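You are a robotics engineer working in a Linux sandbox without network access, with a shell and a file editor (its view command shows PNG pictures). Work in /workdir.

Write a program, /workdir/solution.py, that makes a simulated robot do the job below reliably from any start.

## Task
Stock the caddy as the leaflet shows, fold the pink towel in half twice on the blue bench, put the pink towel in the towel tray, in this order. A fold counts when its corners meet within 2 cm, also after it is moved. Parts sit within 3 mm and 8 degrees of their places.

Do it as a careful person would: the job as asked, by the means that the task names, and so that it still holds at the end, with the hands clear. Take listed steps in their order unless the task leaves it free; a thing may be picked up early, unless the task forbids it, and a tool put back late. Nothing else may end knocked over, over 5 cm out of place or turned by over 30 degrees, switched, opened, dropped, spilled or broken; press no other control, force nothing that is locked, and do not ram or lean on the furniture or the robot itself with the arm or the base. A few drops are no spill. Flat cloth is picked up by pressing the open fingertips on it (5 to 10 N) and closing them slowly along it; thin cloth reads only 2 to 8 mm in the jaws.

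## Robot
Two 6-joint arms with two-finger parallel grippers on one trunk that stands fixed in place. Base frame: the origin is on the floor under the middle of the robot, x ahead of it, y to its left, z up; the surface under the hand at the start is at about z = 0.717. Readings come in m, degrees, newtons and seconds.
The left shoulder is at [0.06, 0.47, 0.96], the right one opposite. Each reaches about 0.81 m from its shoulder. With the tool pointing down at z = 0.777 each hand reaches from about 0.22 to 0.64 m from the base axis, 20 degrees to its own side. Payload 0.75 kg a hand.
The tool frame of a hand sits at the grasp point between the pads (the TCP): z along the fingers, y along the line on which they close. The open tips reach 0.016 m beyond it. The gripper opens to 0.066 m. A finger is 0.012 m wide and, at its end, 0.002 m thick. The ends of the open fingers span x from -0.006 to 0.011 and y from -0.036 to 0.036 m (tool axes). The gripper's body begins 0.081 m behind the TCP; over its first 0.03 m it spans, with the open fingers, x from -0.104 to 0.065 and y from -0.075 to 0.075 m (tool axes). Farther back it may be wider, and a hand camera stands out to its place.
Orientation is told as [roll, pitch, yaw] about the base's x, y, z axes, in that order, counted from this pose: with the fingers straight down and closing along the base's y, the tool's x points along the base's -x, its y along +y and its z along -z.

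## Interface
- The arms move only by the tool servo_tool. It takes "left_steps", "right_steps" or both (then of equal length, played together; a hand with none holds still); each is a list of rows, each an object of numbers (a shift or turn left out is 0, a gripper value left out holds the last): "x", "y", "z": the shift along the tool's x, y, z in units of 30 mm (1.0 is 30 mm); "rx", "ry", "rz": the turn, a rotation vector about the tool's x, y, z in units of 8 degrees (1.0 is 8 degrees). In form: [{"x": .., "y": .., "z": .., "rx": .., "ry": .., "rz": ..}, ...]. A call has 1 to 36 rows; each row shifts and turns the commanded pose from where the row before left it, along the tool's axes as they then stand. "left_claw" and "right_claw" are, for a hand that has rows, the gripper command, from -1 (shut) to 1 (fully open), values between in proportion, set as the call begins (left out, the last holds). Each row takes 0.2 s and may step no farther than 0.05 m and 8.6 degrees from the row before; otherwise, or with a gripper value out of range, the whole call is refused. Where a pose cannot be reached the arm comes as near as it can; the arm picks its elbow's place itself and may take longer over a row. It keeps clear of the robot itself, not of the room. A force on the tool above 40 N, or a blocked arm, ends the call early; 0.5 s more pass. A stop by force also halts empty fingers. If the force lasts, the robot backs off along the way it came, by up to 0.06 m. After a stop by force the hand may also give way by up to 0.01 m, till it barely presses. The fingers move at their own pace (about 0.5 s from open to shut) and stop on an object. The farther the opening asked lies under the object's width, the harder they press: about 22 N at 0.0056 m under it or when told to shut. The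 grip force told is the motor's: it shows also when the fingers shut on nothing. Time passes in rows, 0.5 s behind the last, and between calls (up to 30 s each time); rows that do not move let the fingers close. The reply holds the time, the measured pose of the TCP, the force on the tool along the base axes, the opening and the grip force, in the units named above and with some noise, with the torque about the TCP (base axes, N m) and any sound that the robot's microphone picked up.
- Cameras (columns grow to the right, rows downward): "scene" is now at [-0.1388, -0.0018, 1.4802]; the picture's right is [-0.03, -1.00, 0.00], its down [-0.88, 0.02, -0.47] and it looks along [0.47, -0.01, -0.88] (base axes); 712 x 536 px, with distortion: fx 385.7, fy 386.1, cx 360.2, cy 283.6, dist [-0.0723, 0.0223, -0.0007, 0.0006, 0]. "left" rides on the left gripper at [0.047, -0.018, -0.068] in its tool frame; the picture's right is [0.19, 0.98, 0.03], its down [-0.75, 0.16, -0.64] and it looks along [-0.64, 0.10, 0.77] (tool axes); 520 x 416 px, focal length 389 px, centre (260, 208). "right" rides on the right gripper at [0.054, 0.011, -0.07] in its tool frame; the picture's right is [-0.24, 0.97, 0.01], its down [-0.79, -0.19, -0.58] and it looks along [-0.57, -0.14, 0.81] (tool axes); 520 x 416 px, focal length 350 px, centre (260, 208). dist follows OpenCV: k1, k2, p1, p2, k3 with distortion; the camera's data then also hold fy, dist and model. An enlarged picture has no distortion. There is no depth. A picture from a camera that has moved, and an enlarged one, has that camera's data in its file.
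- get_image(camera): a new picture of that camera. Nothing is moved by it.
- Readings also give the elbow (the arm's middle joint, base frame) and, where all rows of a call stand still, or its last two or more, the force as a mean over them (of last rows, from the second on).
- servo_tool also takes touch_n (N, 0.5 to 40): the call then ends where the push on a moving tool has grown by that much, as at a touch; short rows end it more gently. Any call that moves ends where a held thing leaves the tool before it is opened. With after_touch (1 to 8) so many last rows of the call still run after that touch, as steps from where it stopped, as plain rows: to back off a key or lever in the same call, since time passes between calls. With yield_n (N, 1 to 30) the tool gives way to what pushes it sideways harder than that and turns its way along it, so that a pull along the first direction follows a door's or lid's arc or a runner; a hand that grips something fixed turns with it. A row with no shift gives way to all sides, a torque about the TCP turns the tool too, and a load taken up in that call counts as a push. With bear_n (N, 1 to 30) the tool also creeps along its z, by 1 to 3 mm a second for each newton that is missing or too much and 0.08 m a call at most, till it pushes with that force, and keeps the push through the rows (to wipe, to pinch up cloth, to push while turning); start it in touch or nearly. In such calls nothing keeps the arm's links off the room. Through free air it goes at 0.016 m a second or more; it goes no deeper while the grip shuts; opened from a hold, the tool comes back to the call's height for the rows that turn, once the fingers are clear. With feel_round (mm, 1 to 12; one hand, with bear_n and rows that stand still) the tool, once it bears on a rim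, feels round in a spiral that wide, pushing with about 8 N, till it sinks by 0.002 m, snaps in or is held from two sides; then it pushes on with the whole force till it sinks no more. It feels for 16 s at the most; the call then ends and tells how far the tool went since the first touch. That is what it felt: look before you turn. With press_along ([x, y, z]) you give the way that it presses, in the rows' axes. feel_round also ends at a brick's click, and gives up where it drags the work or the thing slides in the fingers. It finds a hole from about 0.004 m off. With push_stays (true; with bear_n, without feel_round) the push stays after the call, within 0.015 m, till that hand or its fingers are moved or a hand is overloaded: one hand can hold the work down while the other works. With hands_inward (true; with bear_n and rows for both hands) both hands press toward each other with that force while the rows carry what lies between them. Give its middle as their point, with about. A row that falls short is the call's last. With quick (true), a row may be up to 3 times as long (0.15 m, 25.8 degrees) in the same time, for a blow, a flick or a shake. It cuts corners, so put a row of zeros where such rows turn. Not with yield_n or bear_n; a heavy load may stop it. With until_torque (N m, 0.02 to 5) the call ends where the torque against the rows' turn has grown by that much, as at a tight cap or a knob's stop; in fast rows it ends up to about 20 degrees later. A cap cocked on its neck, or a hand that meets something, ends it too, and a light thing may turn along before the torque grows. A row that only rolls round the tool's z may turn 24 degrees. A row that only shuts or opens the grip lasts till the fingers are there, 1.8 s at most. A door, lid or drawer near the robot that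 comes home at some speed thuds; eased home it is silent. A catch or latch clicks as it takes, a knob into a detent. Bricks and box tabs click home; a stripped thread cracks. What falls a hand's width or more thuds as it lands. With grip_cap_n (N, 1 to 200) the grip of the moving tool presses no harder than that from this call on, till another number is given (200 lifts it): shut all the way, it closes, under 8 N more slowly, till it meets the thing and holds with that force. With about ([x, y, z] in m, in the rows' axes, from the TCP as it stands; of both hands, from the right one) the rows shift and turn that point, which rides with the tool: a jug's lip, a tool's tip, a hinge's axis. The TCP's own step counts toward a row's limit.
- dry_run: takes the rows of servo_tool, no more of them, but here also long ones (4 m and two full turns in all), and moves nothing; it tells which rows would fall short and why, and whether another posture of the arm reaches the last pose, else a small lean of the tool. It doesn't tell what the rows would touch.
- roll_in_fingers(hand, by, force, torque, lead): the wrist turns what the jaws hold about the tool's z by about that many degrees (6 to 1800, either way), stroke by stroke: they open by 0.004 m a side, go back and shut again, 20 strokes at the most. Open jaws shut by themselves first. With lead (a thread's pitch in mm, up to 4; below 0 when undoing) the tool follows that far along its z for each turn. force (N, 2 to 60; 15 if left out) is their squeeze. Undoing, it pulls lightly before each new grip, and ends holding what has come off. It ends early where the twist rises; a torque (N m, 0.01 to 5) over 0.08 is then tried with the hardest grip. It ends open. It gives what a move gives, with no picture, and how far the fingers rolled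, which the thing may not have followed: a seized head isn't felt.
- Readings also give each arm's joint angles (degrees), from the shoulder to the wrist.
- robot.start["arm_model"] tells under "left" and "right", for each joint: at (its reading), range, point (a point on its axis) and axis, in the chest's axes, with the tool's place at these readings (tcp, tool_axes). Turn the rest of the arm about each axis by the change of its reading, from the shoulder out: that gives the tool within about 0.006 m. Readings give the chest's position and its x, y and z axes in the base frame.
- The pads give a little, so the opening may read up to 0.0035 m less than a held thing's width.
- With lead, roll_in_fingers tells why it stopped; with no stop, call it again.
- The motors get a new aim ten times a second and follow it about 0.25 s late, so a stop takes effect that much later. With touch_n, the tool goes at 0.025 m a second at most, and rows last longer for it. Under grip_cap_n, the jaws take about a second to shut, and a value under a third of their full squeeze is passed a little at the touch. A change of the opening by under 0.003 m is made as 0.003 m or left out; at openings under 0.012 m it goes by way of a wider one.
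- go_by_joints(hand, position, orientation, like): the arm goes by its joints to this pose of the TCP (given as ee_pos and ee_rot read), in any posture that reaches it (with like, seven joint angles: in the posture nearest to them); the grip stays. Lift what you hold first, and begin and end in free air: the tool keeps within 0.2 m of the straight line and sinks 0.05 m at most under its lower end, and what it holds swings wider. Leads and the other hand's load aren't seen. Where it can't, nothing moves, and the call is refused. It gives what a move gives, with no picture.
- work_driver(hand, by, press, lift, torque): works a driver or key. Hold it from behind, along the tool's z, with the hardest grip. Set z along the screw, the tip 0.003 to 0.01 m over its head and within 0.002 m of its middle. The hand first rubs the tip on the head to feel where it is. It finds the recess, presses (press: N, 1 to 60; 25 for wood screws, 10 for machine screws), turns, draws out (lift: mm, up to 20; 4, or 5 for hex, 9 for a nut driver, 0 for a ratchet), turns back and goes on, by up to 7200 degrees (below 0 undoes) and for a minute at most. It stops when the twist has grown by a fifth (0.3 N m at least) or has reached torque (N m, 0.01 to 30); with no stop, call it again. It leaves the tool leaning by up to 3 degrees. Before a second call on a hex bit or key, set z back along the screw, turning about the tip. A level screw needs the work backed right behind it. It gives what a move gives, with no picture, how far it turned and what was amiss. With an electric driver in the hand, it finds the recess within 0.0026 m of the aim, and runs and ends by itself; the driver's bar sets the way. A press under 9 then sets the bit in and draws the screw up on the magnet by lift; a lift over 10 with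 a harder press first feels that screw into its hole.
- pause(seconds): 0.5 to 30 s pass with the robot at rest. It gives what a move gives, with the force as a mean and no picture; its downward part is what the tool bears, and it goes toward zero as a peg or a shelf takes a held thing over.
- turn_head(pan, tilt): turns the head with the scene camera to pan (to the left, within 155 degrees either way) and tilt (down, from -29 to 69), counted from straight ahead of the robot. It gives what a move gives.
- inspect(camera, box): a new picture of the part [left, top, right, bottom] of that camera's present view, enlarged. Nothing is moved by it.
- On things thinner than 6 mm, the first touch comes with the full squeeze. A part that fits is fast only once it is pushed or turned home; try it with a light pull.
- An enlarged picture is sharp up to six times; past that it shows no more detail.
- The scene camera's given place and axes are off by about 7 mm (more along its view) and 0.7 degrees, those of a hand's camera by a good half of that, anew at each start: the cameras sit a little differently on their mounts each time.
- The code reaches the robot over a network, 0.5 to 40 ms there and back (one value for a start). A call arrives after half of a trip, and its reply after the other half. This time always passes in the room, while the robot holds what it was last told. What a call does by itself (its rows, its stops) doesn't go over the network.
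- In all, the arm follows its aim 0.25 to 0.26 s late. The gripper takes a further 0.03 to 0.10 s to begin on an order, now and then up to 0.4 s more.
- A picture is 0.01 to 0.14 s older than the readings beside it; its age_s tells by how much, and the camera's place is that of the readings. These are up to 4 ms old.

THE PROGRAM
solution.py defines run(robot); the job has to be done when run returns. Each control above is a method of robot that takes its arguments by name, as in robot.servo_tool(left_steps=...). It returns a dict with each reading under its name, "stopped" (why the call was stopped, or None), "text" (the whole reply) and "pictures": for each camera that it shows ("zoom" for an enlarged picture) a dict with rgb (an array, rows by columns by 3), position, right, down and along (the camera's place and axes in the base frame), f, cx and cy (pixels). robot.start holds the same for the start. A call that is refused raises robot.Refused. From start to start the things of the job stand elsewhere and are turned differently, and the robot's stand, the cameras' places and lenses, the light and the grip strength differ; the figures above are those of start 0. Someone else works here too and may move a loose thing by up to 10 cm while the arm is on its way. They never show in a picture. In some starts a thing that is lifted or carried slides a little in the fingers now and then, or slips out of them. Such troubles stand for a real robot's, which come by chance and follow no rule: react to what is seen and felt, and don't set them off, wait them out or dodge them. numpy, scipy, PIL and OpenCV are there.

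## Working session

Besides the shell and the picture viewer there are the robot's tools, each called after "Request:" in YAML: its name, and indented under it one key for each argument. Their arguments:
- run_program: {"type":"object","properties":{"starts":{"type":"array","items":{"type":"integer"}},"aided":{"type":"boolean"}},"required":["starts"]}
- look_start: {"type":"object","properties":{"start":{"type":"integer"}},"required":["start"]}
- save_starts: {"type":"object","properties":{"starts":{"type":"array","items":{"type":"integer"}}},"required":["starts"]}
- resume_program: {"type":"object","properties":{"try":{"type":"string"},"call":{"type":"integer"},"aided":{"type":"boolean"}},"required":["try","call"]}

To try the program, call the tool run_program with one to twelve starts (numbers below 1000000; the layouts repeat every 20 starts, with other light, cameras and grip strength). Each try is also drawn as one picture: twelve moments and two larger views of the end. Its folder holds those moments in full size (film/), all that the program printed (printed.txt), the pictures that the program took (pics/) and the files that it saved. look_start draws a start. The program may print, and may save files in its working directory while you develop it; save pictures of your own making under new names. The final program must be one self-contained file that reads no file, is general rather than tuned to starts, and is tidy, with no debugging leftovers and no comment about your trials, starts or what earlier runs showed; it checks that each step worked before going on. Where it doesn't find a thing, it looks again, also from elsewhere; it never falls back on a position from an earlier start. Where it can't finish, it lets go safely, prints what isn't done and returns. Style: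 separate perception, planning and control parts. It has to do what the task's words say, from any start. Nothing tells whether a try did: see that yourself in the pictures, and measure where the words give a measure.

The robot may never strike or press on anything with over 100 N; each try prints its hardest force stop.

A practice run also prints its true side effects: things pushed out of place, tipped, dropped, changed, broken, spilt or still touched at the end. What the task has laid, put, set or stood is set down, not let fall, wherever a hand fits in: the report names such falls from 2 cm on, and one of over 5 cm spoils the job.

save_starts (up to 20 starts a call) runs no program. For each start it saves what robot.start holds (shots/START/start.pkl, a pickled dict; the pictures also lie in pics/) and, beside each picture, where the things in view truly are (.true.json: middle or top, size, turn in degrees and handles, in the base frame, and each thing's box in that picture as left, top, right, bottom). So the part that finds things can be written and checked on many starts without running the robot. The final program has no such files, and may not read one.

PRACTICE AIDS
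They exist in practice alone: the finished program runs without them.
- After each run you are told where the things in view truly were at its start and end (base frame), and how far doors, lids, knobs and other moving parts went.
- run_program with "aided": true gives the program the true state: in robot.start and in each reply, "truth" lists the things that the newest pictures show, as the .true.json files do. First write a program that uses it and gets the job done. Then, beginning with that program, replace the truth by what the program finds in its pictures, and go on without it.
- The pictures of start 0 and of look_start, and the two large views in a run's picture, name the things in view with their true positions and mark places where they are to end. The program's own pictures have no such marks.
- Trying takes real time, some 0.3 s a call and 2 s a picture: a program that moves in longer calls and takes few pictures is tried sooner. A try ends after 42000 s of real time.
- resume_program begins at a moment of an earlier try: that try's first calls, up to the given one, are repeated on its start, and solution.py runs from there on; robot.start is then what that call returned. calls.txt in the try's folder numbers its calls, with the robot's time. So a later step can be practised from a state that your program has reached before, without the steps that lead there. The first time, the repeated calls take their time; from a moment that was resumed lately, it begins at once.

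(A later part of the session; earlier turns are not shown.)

```bash
cd /workdir && ls && wc -l src/* && cat build.sh && cat src/00_head.py src/05_models.py src/10_geometry.py
```

```text
__pycache__
allpics.py
an1.py
an10.py
an2.py
an3.py
an4.py
an5.py
an6.py
an7.py
an8.py
an9.py
build.sh
cache.py
calls.py
chk_tray.py
dev.py
devhook.py
ed.py
ex1.py
ex10.py
ex11.py
ex12.py
ex13.py
ex14.py
ex15.py
ex2.py
ex3.py
ex4.py
ex5.py
ex6.py
ex7.py
ex8.py
ex9.py
exbase.py
exc.py
exf1.py
exf2.py
lib.py
mkres.py
mont.py
pics
pics.py
plot.py
replay.py
res.py
ringdev.py
runs
shots
solution.py
src
start0
tl.py
tmp
tw.sh
var.py
   17 src/00_head.py
   89 src/05_models.py
  163 src/10_geometry.py
  104 src/20_view.py
  226 src/22_calib.py
  326 src/24_parts.py
  153 src/26_towel.py
  119 src/30_plan.py
  115 src/32_plan_towel.py
  185 src/40_control.py
  230 src/50_task.py
  281 src/52_folding.py
 2008 total
#!/bin/bash
# usage: build.sh [extra experiment file]
cd /workdir; cat src/*.py $1 devhook.py > solution.py; python3 -m py_compile solution.py
"""Stock the hygiene caddy, fold the pink towel twice and lay it in the towel tray."""

from dataclasses import dataclass, replace
from functools import cached_property, lru_cache
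from itertools import combinations, product

import cv2
import numpy as np
from scipy import ndimage
from scipy.optimize import least_squares
from scipy.spatial.transform import Rotation



class Failure(Exception):
    """A step of the job could not be done."""

# ======================================================================
# Shapes of the gripper and of the things (metres; the caddy and its
# parts share one scale, which is measured at each start)
# ======================================================================

# The point midway between the fingertips' ends, in the tool frame.
TIP = np.array([0.0033, 0.0, 0.0163])
# Sections of a finger: distance behind its end, x from and to, y from and to beyond the opening.
FINGER_SECTIONS = ((0.0, -0.0016, 0.0083, 0.0, 0.0018),
                   (0.041, -0.0160, 0.0240, 0.004, 0.0200),
                   (0.058, -0.0230, 0.0330, 0.006, 0.0260),
                   (0.070, -0.0270, 0.0330, 0.007, 0.0270))
# Edges of a finger's outline as its camera sees it, with the finger on their one side.
FINGER_OUTLINE = (((0.0143, 0.0151, -0.0137), (0.0083, 0.00174, 0.0163)),
                  ((0.0083, -0.0001, 0.0163), (-0.0016, -0.0001, 0.0163)),
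                  ((-0.0016, -0.0001, 0.0163), (-0.01213, 0.00284, -0.0137)))
FULL_OPENING = 0.066
# How far the joints' readings and a camera's told mount may be off.
JOINT_SPREAD = np.radians([1.0, 0.5, 0.5, 4.0, 1.5, 3.0])
MOUNT_SPREAD = np.array([0.004, 0.004, 0.005, 0.007, 0.007, 0.007])

# Pixels by which a soft lens widens a line.
BLUR_ALLOWANCE = 1.2
# Hue and its tolerance, in degrees.
HUES = {"blue": (220, 22), "green": (142, 28), "red": (2, 13), "yellow": (51, 13),
        "orange": (27, 11), "purple": (264, 22)}
# The grey to which a camera's picture of the board is balanced.
BOARD_GREY = np.array([125.0, 128.0, 130.0])
BOARD_THICKNESS = 0.008
TOWEL_SIDE, CLOTH_THICKNESS = 0.31, 0.004
TRAY_FLOOR, TRAY_RIM = 0.004, 0.019

# The caddy's frame: the middle of its top, x from its front to its back, y to its left.
CADDY_SIZE = np.array([0.120, 0.230, 0.024])
# Rings round the holes: colour, x, y, radius.
RINGS = (("blue", 0.02381, 0.07878, 0.02806), ("green", 0.02742, 0.01459, 0.02306),
         ("red", 0.02994, -0.03959, 0.01756), ("yellow", 0.03037, -0.08676, 0.01405),
         ("orange", -0.03505, 0.04113, 0.01557), ("orange", -0.03468, 0.00097, 0.01557),
         ("purple", -0.03229, -0.04218, 0.01907), ("purple", -0.03187, -0.08835, 0.01907))
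RING_CENTRES = np.array([[x, y, 0.0] for _, x, y, _ in RINGS])
HOLES = (*(ring[:3] for ring in RINGS), ("white", -0.03845, 0.08526))
HOLE_DEPTH = 0.016


@dataclass(frozen=True)
class Kind:
    """A kind of part.

    Its profile runs from the foot up: height and radius in millimetres, and what the side
    shows below that height. The radius is laid round a core rectangle with these half sides."""
    name: str
    colour: str
    count: int
    grip_height: float
    profile: tuple
    core: tuple = (0, 0)
    bore: float = 0

    @property
    def radius(self):
        return self.profile[2][1]


PAINT, LABEL, GLASS = 1, 0, 2
TUB = Kind("polish tub", "green", 1, 29, (
    (0, 18.5, PAINT), (1.3, 19.8, PAINT), (7.5, 20.2, PAINT), (25.3, 20.2, LABEL),
    (40.6, 19.8, PAINT), (42, 18.5, PAINT)))
BEAKER = Kind("mouthwash beaker", "blue", 1, 56, (
    (0, 23.5, PAINT), (1.5, 25, PAINT), (72, 25, PAINT)), bore=23)
TUBE = Kind("microbrush tube", "yellow", 1, 48, (
    (0, 9.5, PAINT), (1.4, 11, PAINT), (19.4, 11.2, PAINT), (43.6, 11.2, LABEL),
    (62.5, 10.9, PAINT), (64, 9.5, PAINT)))
TIMER = Kind("brushing timer", "red", 1, 57, (
    (0, 13.5, PAINT), (1, 14.5, PAINT), (8.4, 14.5, PAINT), (35, 14.5, GLASS),
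    (61.6, 14.5, LABEL), (68.2, 14.5, PAINT), (70, 13, PAINT)))
BOTTLE = Kind("varnish bottle", "orange", 2, 35, (
    (0, 11, PAINT), (1.3, 12.2, PAINT), (9.7, 12.6, PAINT), (29, 12.6, LABEL), (41.1, 12.3, PAINT),
    (43, 11.2, PAINT), (43, 8.4, PAINT), (58.2, 8.4, PAINT), (60, 6.6, PAINT)))
FLOSS = Kind("floss dispenser", "white", 1, 32, (
    (0, 1, PAINT), (2, 2.5, PAINT), (44.3, 2.5, PAINT), (46, 1.2, PAINT)), core=(6.5, 17.5))
POT = Kind("mixing pot", "purple", 2, 26, (
    (0, 14.5, PAINT), (1.2, 16, PAINT), (36, 16, PAINT)), bore=14)
LEAFLET_STEPS = ((TUB, BEAKER), (TUBE, TIMER), (BOTTLE, FLOSS), (POT,))
KINDS = {kind.colour: kind for step in LEAFLET_STEPS for kind in step}

# Roughly the bench's height, as the task tells it; only a first guess for the search.
TOLD_BENCH_HEIGHT = 0.717


# ======================================================================
# Geometry and kinematics
# ======================================================================

UP = np.array([0.0, 0.0, 1.0])
FINGERS_DOWN = np.diag([-1.0, 1.0, -1.0])


def unit(v):
    v = np.asarray(v, float)
    return v / np.maximum(np.linalg.norm(v, axis=-1, keepdims=True), 1e-12)


def wrap(angle, period=2 * np.pi):
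    return (angle + period / 2) % period - period / 2


def heading(angle):
    return np.array([np.cos(angle), np.sin(angle), 0.0])


def bearing(v):
    return float(np.arctan2(v[1], v[0]))


def flat_distance(a, b):
    return float(np.hypot(a[0] - b[0], a[1] - b[1]))


def turn(rotvec):
    return cv2.Rodrigues(np.asarray(rotvec, float))[0]


def rotvec(rotation):
    return Rotation.from_matrix(rotation).as_rotvec()


def pose(position, rotation=np.eye(3)):
    T = np.eye(4)
    T[:3, :3], T[:3, 3] = rotation, position
    return T


def twist(six):
    return pose(six[:3], turn(six[3:6]))


def inverse(T):
    return pose(-T[:3, :3].T @ T[:3, 3], T[:3, :3].T)


def apply(T, points):
    return np.asarray(points, float) @ T[:3, :3].T + T[:3, 3]


def shifted(T, by):
    return pose(T[:3, 3] + by, T[:3, :3])


def yaw_of(T):
    """The turn of a hand about the vertical, read from its closing line."""
    return float(np.arctan2(-T[0, 1], T[1, 1]))


def between(A, B, share):
    """A hand pose on the way from A to B; the wrist never turns through the back."""
    yaw_a, yaw_b = yaw_of(A), yaw_of(B)
    tilt_a, tilt_b = turn(-UP * yaw_a) @ A[:3, :3], turn(-UP * yaw_b) @ B[:3, :3]
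    tilt = tilt_a @ turn(share * rotvec(tilt_a.T @ tilt_b))
    return pose(A[:3, 3] + share * (B[:3, 3] - A[:3, 3]),
                turn(UP * (yaw_a + share * (yaw_b - yaw_a))) @ tilt)


def hand_rotation(yaw, lean=0.0):
    """Fingers down, turned by yaw, their tips leaning ahead about the closing line."""
    return turn(UP * yaw) @ turn([0.0, -lean, 0.0]) @ FINGERS_DOWN


def circle(count):
    a = np.arange(count) * 2 * np.pi / count
    return np.stack([np.cos(a), np.sin(a), 0 * a], -1)


class Chain:
    """The six joints of one arm, from the robot's own arm model."""

    def __init__(self, model, chest):
        self.used = [i for i, axis in enumerate(model["axis"]) if np.any(axis)]
        self.axes = unit(np.array(model["axis"])[self.used]) @ chest[:3, :3].T
        self.points = apply(chest, np.array(model["point"])[self.used])
        self.home = np.radians(model["at"])[self.used]
        self.limits = np.radians(model["range"])[self.used]
        tool = Rotation.from_matrix(np.array(model["tool_axes"]).T).as_matrix()
        self.tool = chest @ pose(model["tcp"], tool)
        self.shoulder = self.points[1]
        self.wrist_in_tool = apply(inverse(self.tool), self.points[4])
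        self.stretch = (np.linalg.norm(self.points[2] - self.points[1])
                        + np.linalg.norm(self.points[4] - self.points[2]))

    def forward(self, q, jacobian=False):
        R, p = np.eye(3), np.zeros(3)
        axes, points = [], []
        for axis, point, angle in zip(self.axes, self.points, q - self.home):
            axes.append(R @ axis)
            points.append(R @ point + p)
            R = R @ turn(axis * angle)
            p = points[-1] - R @ point
        T = pose(p, R) @ self.tool
        if not jacobian:
            return T
        return T, np.vstack([np.cross(axes, T[:3, 3] - np.array(points)).T, np.array(axes).T])

    def solve(self, T, seed):
        q = np.array(seed, float)
        for _ in range(60):
            now, J = self.forward(q, True)
            error = np.r_[T[:3, 3] - now[:3, 3], rotvec(T[:3, :3] @ now[:3, :3].T)]
            if np.abs(error).max() < 2e-6:
                break
            step = np.linalg.solve(J.T @ J + 1e-6 * np.eye(6), J.T @ error)
            q += step * min(1.0, 0.3 / np.abs(step).max())
        return q

    def spare_reach(self, T):
        """How much farther the wrist could be from the shoulder at this tool pose."""
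        return self.stretch - np.linalg.norm(apply(T, self.wrist_in_tool) - self.shoulder)


class Body:
    """An arm as it truly is: its chain, its joints' offsets and its camera's mount."""

    def __init__(self, chain, told_mount):
        self.chain = chain
        self.told_mount = told_mount
        self.errors = np.zeros(12)

    def mount(self, errors=None):
        return self.told_mount @ twist((self.errors if errors is None else errors)[6:])

    def tool(self, joints, errors=None):
        return self.chain.forward(joints + (self.errors if errors is None else errors)[:6])

    def joints_for(self, T, seed):
        return self.chain.solve(T, seed + self.errors[:6]) - self.errors[:6]

    def reaches(self, T, spare=0.02):
        if self.chain.spare_reach(T) < spare:
            return False
        q = self.joints_for(between(self.chain.tool, T, 0.5), self.chain.home)
        q = self.joints_for(T, q)
        inside = np.minimum(q - self.chain.limits[:, 0], self.chain.limits[:, 1] - q)
        return inside.min() > np.radians(3) and np.linalg.norm(self.tool(q) - T) < 1e-3


def finger_corners(opening, side):
    """Corners of one wedge-shaped finger's hull, in the tool frame."""
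    corners = []
    for back, x_low, x_high, inner, outer in FINGER_SECTIONS:
        corners += [[x, side * (opening / 2 + y), TIP[2] - back]
                    for x in (x_low, x_high) for y in (inner, outer)]
    return np.array(corners)
```

```bash
cd /workdir && cat src/52_folding.py src/32_plan_towel.py
```

```text
# Looks at the open towel: the target beside its middle, then distance, yaw, lean and roll.
LEFT_TOWEL_LOOKS = ((0, 0, 0.42, -75, 10, 0), (-0.1, 0.1, 0.30, -10, -20, 0),
                    (0.15, 0.15, 0.30, -30, 15, 0), (-0.1, -0.1, 0.35, -60, 15, 0))
RIGHT_TOWEL_LOOKS = ((0, 0, 0.40, 10, -15, 0), (-0.1, -0.15, 0.28, -30, -20, 0),
                     (-0.15, -0.05, 0.28, 70, -10, 0), (0.15, -0.15, 0.26, 30, 20, 0),
                     (0.1, 0.1, 0.42, 45, 20, -15), (-0.15, 0.15, 0.30, 70, 20, 0),
                     (0, 0, 0.36, 100, 5, 15), (-0.05, -0.1, 0.33, 35, -30, -10))
FULL_GRIP = 200


class Folding:
    """Folds the towel, first away from the robot with both hands, then to the left with the right
    hand, which also draws it into the tray."""

    def __init__(self, rig, bench, parts):
        self.rig, self.left, self.right = rig, rig.left, rig.right
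        self.bench, self.parts = bench, parts
        self.cloth = self.tray = None

    def run(self):
        self.measure()
        setbacks = 0
        while step := self.next_step():
            try:
                step()
                if self.next_step() == step:
                    raise Failure("the towel did not follow the hand")
            except Failure as failure:
                note("FAIL", failure)
                self.let_go()
                setbacks += 1
                if setbacks > MOST_SETBACKS:
                    raise
                self.find_cloth(2)
                self.find_tray()

    def next_step(self):
        """What is to be done with the towel as it was last seen; None if it lies folded in the tray."""
        layers = layers_of(self.cloth)
        if layers is None:
            raise Failure("the towel lies crumpled")
        if layers == 4 and self.tray.distance_to(self.cloth.points).max() < 0.0:
            return None
        return {1: self.fold_away, 2: self.fold_left, 4: self.put_in_tray}[layers]

    def let_go(self):
        """Lays down what the hands still hold, and takes them out of the way."""
        tips = {arm: apply(arm.where(), TIP) for arm in (self.left, self.right)}
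        low = {arm: [reaching(arm.body, tips_at(at_height(tip, min(tip[2], self.bench + 0.03)),
                                                yaw_of(arm.where())))]
               for arm, tip in tips.items() if arm.opening() < 0.03}
        if low:
            self.rig.move(low, 0.06)
            self.rig.grip(low, 0.04, rest=3)
            self.rig.move({arm: [shifted(T, UP * 0.1)] for arm, [T] in low.items()}, 0.07, opening=FULL_OPENING)
        self.left.move(parking_pose(self.left.body))

    def look_at(self, arm, target, *how):
        view = look_at(arm, target, *how, self.bench + 0.13)
        view.clear = view.beside(self.parts)
        return view

    def survey(self, arm, likeness, near, above):
        """The whole outline of the towel or the tray, from as many looks as that takes."""
        target, views, outline = at_height(near, self.bench + above), [], None
        elsewhere = target + 0.16 * circle(5)
        for count in range(7):
            outward = np.degrees(bearing(target - arm.body.chain.shoulder))
            views.append(self.look_at(arm, target, 0.36, outward + (-35, 30, 0)[count % 3], -22, 0))
            outline = Chart(views, target[2]).outline(likeness)
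            if outline is None:
                target = elsewhere[count % 5]
            elif len(outline.unseen) > 10:
                target = outline.unseen[len(outline.unseen) // 2]
            elif count:
                break
            else:
                target = outline.middle
        if outline is None:
            raise Failure("the towel or its tray was not found")
        note("survey", len(views), mm(outline.middle), mm(outline.size), np.degrees(outline.yaw), outline.fullness)
        return outline

    def find_cloth(self, layers):
        self.cloth = self.survey(self.right, pinkness, self.cloth.middle, 0.003 * layers)

    def find_tray(self):
        near = self.tray.middle if self.tray else self.cloth.middle - 0.32 * self.cloth.left
        self.tray = self.survey(self.right, tealness, near, TRAY_RIM)

    def measure(self):
        """Finds the towel with the left arm, and calibrates the right arm on its corners."""
        left, right, level = self.left, self.right, self.bench + 0.003
        between_arms = (left.body.chain.shoulder + right.body.chain.shoulder) / 2 + [0.4, 0.05, 0]
        for _ in range(3):
            cloth = self.survey(left, pinkness, between_arms, 0.003)
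            theirs = [self.look_at(left, apply(cloth.frame, [x, y, 0]), *how)
                      for x, y, *how in LEFT_TOWEL_LOOKS]
            left.move(parking_pose(left.body))
            colours = bench_colour(theirs[0]), bench_colour(self.look_at(right, cloth.middle, 0.4, 40, -5, 0))
            if all(colour is not None for colour in colours):
                right.balance = right.balance * colours[0] / colours[1]
            views = [self.look_at(right, apply(cloth.frame, [x, y, 0]), *how)
                     for x, y, *how in RIGHT_TOWEL_LOOKS]
            if calibrate_on_towel(right.body, views, theirs, cloth):
                self.cloth = Chart(views, level).outline(pinkness)
                KEEP.update(left=left.body.errors, right=right.body.errors, right_balance=right.balance, bench=self.bench)
                return self.find_tray()
        raise Failure("the towel could not be measured")

    def check_hold(self, arms, pinch):
        if any(arm.opening() < pinch.least_gap for arm in arms):
            raise Failure("the towel is not in the hand")

    def pinch(self, hands, pinch, inward=np.zeros(3)):
        """Presses the open fingertips on the cloth at these poses, and shuts them slowly along it."""
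        def lifted(height):
            return {arm: [shifted(hand, UP * height)] for arm, hand in hands.items()}

        hands = {arm: shifted(hand, -pinch.tuck / 2 * inward) for arm, hand in hands.items()}
        for height, speed in ((0.05, 0.12), (0.02, 0.06), (0.007, 0.03)):
            self.rig.move(lifted(height), speed, opening=pinch.opening - pinch.tuck, grip_cap_n=FULL_GRIP)
        self.rig.move(lifted(0.0), 0.03, rest=2, pushes=dict.fromkeys(hands, pinch.press))
        for _ in range(2):
            lacking = {arm: np.clip(pinch.press - arm.read("force")[2], 0.0, 4.0) for arm in hands}
            note("press", [(arm.read("force")[2], mm(apply(arm.where(), TIP) - apply(hands[arm], TIP))) for arm in hands])
            if max(lacking.values()) < 1.0:
                break
            self.rig.play({arm: [arm.harder(lacking[arm])] * 3 for arm in hands}, None)
        if pinch.tuck:
            self.rig.play({arm: [shifted(arm.command, pinch.tuck / 2 * inward)] * 2 for arm in hands}, pinch.opening)
            note("tucked", mm((tc()[1] - tc()[2]) @ self.cloth.frame[:3, :3]), mm((apply(self.right.where(), TIP) - tc()[2]) @ inward)); self.right.look()
        step = pinch.opening / 16 * inward
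        for share in (0.75, 0.5, 0.25, 0.0):
            self.rig.play({arm: [shifted(arm.command, n * step * (share > 0)) for n in (1, 2)] for arm in hands},
                          share * pinch.opening)
        note("closed", [(arm.read("force")[2], mm(apply(arm.where(), TIP) - apply(hands[arm], TIP))) for arm in hands])
        hands = {arm: shifted(hand, 6 * step + pinch.tuck / 2 * inward) for arm, hand in hands.items()}
        self.rig.move(lifted(0.015), 0.03, rest=2, opening=0.0)
        note("gap", [arm.opening() for arm in hands])
        self.check_hold(hands, pinch)

    def carry(self, stops, pinch, speed=0.06, rest=1):
        """Takes the held cloth through the stops, one at a time."""
        for poses in zip(*stops.values()):
            for _ in range(2):
                whole = self.rig.move({arm: [T] for arm, T in zip(stops, poses)}, speed, rest)
                self.check_hold(stops, pinch)
                if whole:
                    break

    def edge_in(self, view, layers, expected, way, band=0.012):
        """Where a view shows the towel's edge that faces this way near this point, or None."""
        expected = at_height(expected, self.bench + CLOTH_THICKNESS * layers)
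        outline = Chart([view], expected[2]).outline(pinkness, expected)
        edge = outline.edge(expected, way, band) if outline else None
        return at_height(edge, self.bench) if outline and outline.shows(edge) else None

    def confirm_edge(self, view, layers, expected, way, band=0.012):
        edge = self.edge_in(view, layers, expected, way, band)
        if edge is None or flat_distance(edge, expected) > 0.018:
            raise Failure("the towel is not where it was")
        return edge

    def far_corner_offset(self, arm, expected, outward):
        """How far ahead of this point, and to its left, the corner lies that trails on the bench.

        The second is None where the hanging cloth hides it."""
        view, ahead = arm.look(), self.cloth.ahead
        edges = [(self.edge_in(view, 1, expected - along * outward, ahead), along)
                 for along in (0.025, 0.05, 0.075, 0.1)]
        beyond = np.median([0.0] + [(edge - expected) @ ahead - 0.07 * along
                                    for edge, along in edges if edge is not None])
        side = self.edge_in(view, 1, expected + (beyond - 0.012) * ahead, outward, 0.006)
        if side is None or abs((side - expected) @ outward) > 0.025:
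            return beyond, None
        return beyond, (side - expected) @ self.cloth.left + 0.001

    def fold_away(self):
        cloth, pinch = self.cloth, CORNER_PINCH
        ahead, sides = cloth.ahead, {self.left: 1, self.right: -1}
        yaws = {arm: cloth.yaw - side * np.pi / 2 for arm, side in sides.items()}
        corners = dict(zip(sides, cloth.corners))
        self.rig.move({arm: [tips_at(corners[arm] + 0.015 * ahead + 0.05 * side * cloth.left + UP * 0.13, yaws[arm])]
                       for arm, side in sides.items()}, rest=4, opening=FULL_OPENING)
        points, margins = {}, {}
        for arm, side in sides.items():
            view, outward = arm.look(), side * cloth.left
            front = self.confirm_edge(view, 1, corners[arm] - 0.025 * outward, -ahead)
            corner = self.confirm_edge(view, 1, front + 0.025 * (ahead + outward), outward) - 0.025 * ahead
            note("corner", mm(corner - corners[arm]), mm(corner - tc()[(1 - side) // 2]))
            margins[arm] = margin_clear_of(self.tray, corner, ahead, -outward)
            points[arm] = corner + pinch.inset * ahead - margins[arm] * outward
        hands = {arm: tips_at(points[arm] + UP * pinch.height, yaws[arm]) for arm in sides}
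        self.pinch(hands, pinch)
        aside = shift_clear_of(self.tray, cloth) * cloth.left
        self.carry({arm: [shifted(hand, aside + 0.05 * ahead + UP * 0.1), shifted(hand, aside + 0.02 * ahead + UP * 0.21)]
                    for arm, hand in hands.items()}, pinch, 0.08, 3)
        expected = {arm: points[arm] + aside + 0.121 * ahead + side * margins[arm] * cloth.left
                    for arm, side in sides.items()}
        offsets = {arm: self.far_corner_offset(arm, expected[arm], side * cloth.left) for arm, side in sides.items()}
        seen = [left for _, left in offsets.values() if left is not None] or [-0.003]
        ends = {}
        for arm, side in sides.items():
            beyond, left = offsets[arm]
            corner = expected[arm] + beyond * ahead + (seen[0] if left is None else left) * cloth.left
            note("far", mm(beyond), left, mm((corner - tc()[(5 + side) // 2]) @ cloth.frame[:3, :3]))
            flap = pinch.flap + 0.25 * (margins[arm] - CORNER_MARGIN)
            ends[arm] = corner + (0.002 - flap) * ahead + (LAYER_LEAD[arm.side] - side * margins[arm]) * cloth.left

        def way(*stations):
            return {arm: fold_way(arm.body, ends[arm], yaws[arm], ahead, stations) for arm in sides}

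        self.carry(way((0.115, 0.129), (0.055, 0.074), (0.0, 0.018)), pinch)
        self.rig.move(way((0.0, 0.018)), rest=4, opening=0.04)
        self.rig.move(way((0.0, 0.13)), 0.07, opening=FULL_OPENING)
        note("FOLD1", mm((tc()[[0, 1]] - tc()[[3, 2]]) @ cloth.frame[:3, :3]))
        self.left.move(parking_pose(self.left.body))
        self.find_cloth(2)

    def pinch_right_edge(self, pinch, layers):
        """Pinches the middle of the cloth's right edge; the point on the bench where that was."""
        arm, cloth = self.right, self.cloth
        expected = at_height(cloth.edge(cloth.middle + 0.003 * cloth.ahead, -cloth.left), self.bench)
        arm.move(reaching(arm.body, tips_at(expected - 0.06 * cloth.ahead + UP * 0.11, cloth.yaw)),
                 rest=4, opening=FULL_OPENING)
        edge = self.confirm_edge(arm.look(), layers, expected, -cloth.left, 0.03)
        note("edge", mm((edge - expected) @ cloth.left), mm((edge - tc()[2]) @ cloth.frame[:3, :3]))
        point = edge + pinch.inset * cloth.left
        hand = tilted(tips_at(point + UP * pinch.height, cloth.yaw), EDGE_ROLL * cloth.ahead)
        gathered = 0.4 * pinch.opening * cloth.left
        hand = shifted(reaching(arm.body, shifted(hand, gathered), level=True), -gathered)
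        self.pinch({arm: hand}, pinch, cloth.left)
        return point

    def trailing_corner(self, expected):
        """Where the left camera sees the far corner of the lifted strip's left end."""
        ahead, left = self.cloth.ahead, self.cloth.left
        for how in ((0.4, -70, 8, 0), (0.36, -55, 15, 0), (0.44, -85, 8, 0)):
            view = self.look_at(self.left, expected - 0.075 * ahead, *how)
            end = self.edge_in(view, 2, expected - 0.045 * ahead, left, 0.03)
            side = None if end is None else self.edge_in(view, 2, end - 0.02 * left + 0.045 * ahead, ahead)
            if side is not None:
                return side + 0.02 * left
        return expected

    def fold_left(self):
        arm, cloth, pinch = self.right, self.cloth, END_PINCH
        point = self.pinch_right_edge(pinch, 2)
        self.carry({arm: fold_way(arm.body, point, cloth.yaw, cloth.left, ((-0.04, 0.105), (0.0, 0.185)))},
                   pinch, 0.08, 3)
        side = far = self.trailing_corner(point + 0.145 * cloth.left + 0.075 * cloth.ahead)
        note("end", mm((far - tc()[[0, 3]]) @ cloth.left), mm((side - tc()[[0, 3]]) @ cloth.ahead), mm((tc()[3] - point) @ cloth.frame[:3, :3]))
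        margin = (cloth.edge(point, cloth.ahead) - point) @ cloth.ahead
        flap = pinch.flap + (-0.005 if arm.opening() > DOUBLED_GAP else 0.002)
        end = far - margin * cloth.ahead - flap * cloth.left

        def way(*stations):
            return {arm: fold_way(arm.body, end, cloth.yaw, cloth.left, stations)}

        self.carry(way((0.10, 0.135), (0.05, 0.087), (0.012, 0.048), (0.002, 0.034), (0.0, 0.028)), pinch)
        self.rig.move(way((-0.0145, 0.028)), 0.04, 0, opening=0.037)
        self.rig.move(way((-0.029, 0.028)), 0.04, 0, opening=FULL_OPENING)
        self.rig.move(way((-0.06, 0.036), (-0.07, 0.12)), 0.05)
        note("FOLD2", gap4(cloth.ahead))
        self.left.move(parking_pose(self.left.body))
        self.find_cloth(4)

    def put_in_tray(self):
        arm, pinch = self.right, SPINE_PINCH
        self.find_tray()
        point = self.pinch_right_edge(pinch, 3)
        stops = way_into_tray(arm.body, point, self.cloth, self.tray, self.bench + TRAY_FLOOR)
        self.carry({arm: stops}, pinch, 0.05)
        arm.grip(0.05, rest=4)
        arm.move(reaching(arm.body, shifted(stops[-1], UP * 0.1)), speed=0.06, opening=FULL_OPENING)
        note("LAID", gap4(heading(yaw_of(stops[-1]))))
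        self.cloth = self.survey(arm, pinkness, self.tray.middle, 0.016)
        note("in tray", mm(apply(inverse(pose(self.tray.middle, turn(UP * yaw_of(stops[-1])))), self.cloth.middle)), mm(self.tray.distance_to(self.cloth.points).max()))


# ======================================================================
# Planning: the folds and the way into the tray
# ======================================================================

@dataclass(frozen=True)
class Pinch:
    """How an edge of the towel is pinched up: the opening, how far inside the edge the hand stands,
    the pressed layers' height, the press in newtons, and the least gap that tells a whole hold."""
    opening: float
    inset: float
    height: float
    press: float
    least_gap: float
    tuck: float = 0.0

    @property
    def flap(self):
        """The length of cloth that is gathered between the fingers."""
        return self.inset + self.opening / 2


CORNER_PINCH = Pinch(0.050, 0.018, 0.004, 7.0, 0.002)
END_PINCH = Pinch(0.050, 0.030, 0.005, 9.0, 0.0060, 0.010)
SPINE_PINCH = Pinch(0.066, 0.020, 0.009, 8.0, 0.0068)
# From this gap on, the two layers' ends are doubled over in the jaws; under it they stand up.
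DOUBLED_GAP = 0.008
# How far from the towel's side its corners are pinched.
CORNER_MARGIN = 0.014
# The first fold lays the upper layer this far to the left: as the inner layer of the second fold
# it has the shorter way round, and would else stand out at the other end.
LAYER_LEAD = {"left": 0.011, "right": 0.004}
# The turn by which the finger that stands beyond a thick edge is brought down to the bench.
EDGE_ROLL = 0.07
# The rim draws the upper layers back; fingers that point the way of the drag make up for that.
DRAG_ROLL = 0.7


def layers_of(cloth):
    """In how many layers the towel lies, told by its outline; None if it lies in no plain shape."""
    for layers, size in ((1, (1, 1)), (2, (0.5, 1)), (4, (0.5, 0.5))):
        if np.abs(cloth.size - TOWEL_SIDE * np.array(size)).max() < 0.045 and cloth.fullness > 0.72:
            return layers
    return None


def tips_at(point, yaw):
    rotation = hand_rotation(yaw)
    return pose(point - rotation @ TIP, rotation)


def at_height(point, height):
    return np.array([point[0], point[1], height])


def tilted(T, rotation_vector):
    """The hand's pose, turned about its fingertips."""
    tips = apply(T, TIP)
    return pose(tips, turn(rotation_vector)) @ pose(-tips) @ T


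def reaching(body, T, level=False, most=45):
    """The pose, its fingers leaning out as little as the arm needs to reach it.

    If the tips are to stay level, they lean only about their closing line."""
    axis = np.cross(heading(bearing(T[:3, 3] - body.chain.shoulder)), UP)
    if level:
        axis = T[:3, 1] * np.sign(T[:3, 1] @ axis)
    for spare, lean in product((0.05, 0.035, 0.02), np.radians(np.arange(0, most + 1, 3))):
        if body.reaches(tilted(T, axis * lean), spare):
            return tilted(T, axis * lean)
    raise Failure("a place is out of reach")


def rolled(body, T):
    """The pose, its fingers pointing to its right as far as a drag wants and the arm allows."""
    for roll, lean in product(np.linspace(DRAG_ROLL, 0.0, 8), (0.0, 0.08, 0.16)):
        hand = tilted(tilted(T, roll * T[:3, 0]), -lean * T[:3, 1])
        if body.reaches(hand, 0.04):
            return hand
    return reaching(body, T)


def fold_way(body, end, yaw, way, stations):
    """Hand poses that bring the fingertips to the end of a fold that goes this way.

    Each station tells how far they are short of the end, and how far above it."""
    return [reaching(body, tips_at(end - short * way + UP * above, yaw)) for short, above in stations]


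def margin_clear_of(tray, corner, ahead, inward):
    """How far from its side a corner has to be pinched for the fingers to miss the tray."""
    line = corner + np.linspace(-0.01, CORNER_PINCH.flap, 8)[:, None] * ahead
    for margin in np.arange(CORNER_MARGIN, 0.1, 0.004):
        if tray.distance_to(line + margin * inward).min() > 0.017:
            break
    return margin


def shift_clear_of(tray, cloth):
    """How far the towel has to go to the left for its near half to lie clear of the tray."""
    side = apply(cloth.frame, [[x, -cloth.size[1] / 2, 0] for x in np.linspace(-0.17, 0.01, 20)])
    return float(np.clip(0.02 - tray.distance_to(side).min(), 0.0, 0.05))


def way_into_tray(body, spine, bundle, tray, floor):
    """Hand poses that draw the folded towel by its spine over the rim, to lie square in the tray."""
    straight = bearing(tray.middle - bundle.middle) + np.pi / 2
    yaw = straight + wrap(tray.yaw - straight, np.pi / 2)
    way = heading(yaw - np.pi / 2)
    end = at_height(tray.middle, floor) + 0.042 * way
    stations = ((spine + UP * 0.052, bundle.yaw), (spine + 0.02 * way + UP * 0.058, bundle.yaw),
                (end - 0.08 * way + UP * 0.052, yaw), (end - 0.02 * way + UP * 0.042, yaw),
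                (end + UP * 0.028, yaw))
    return [rolled(body, tips_at(point, turned)) for point, turned in stations]
```

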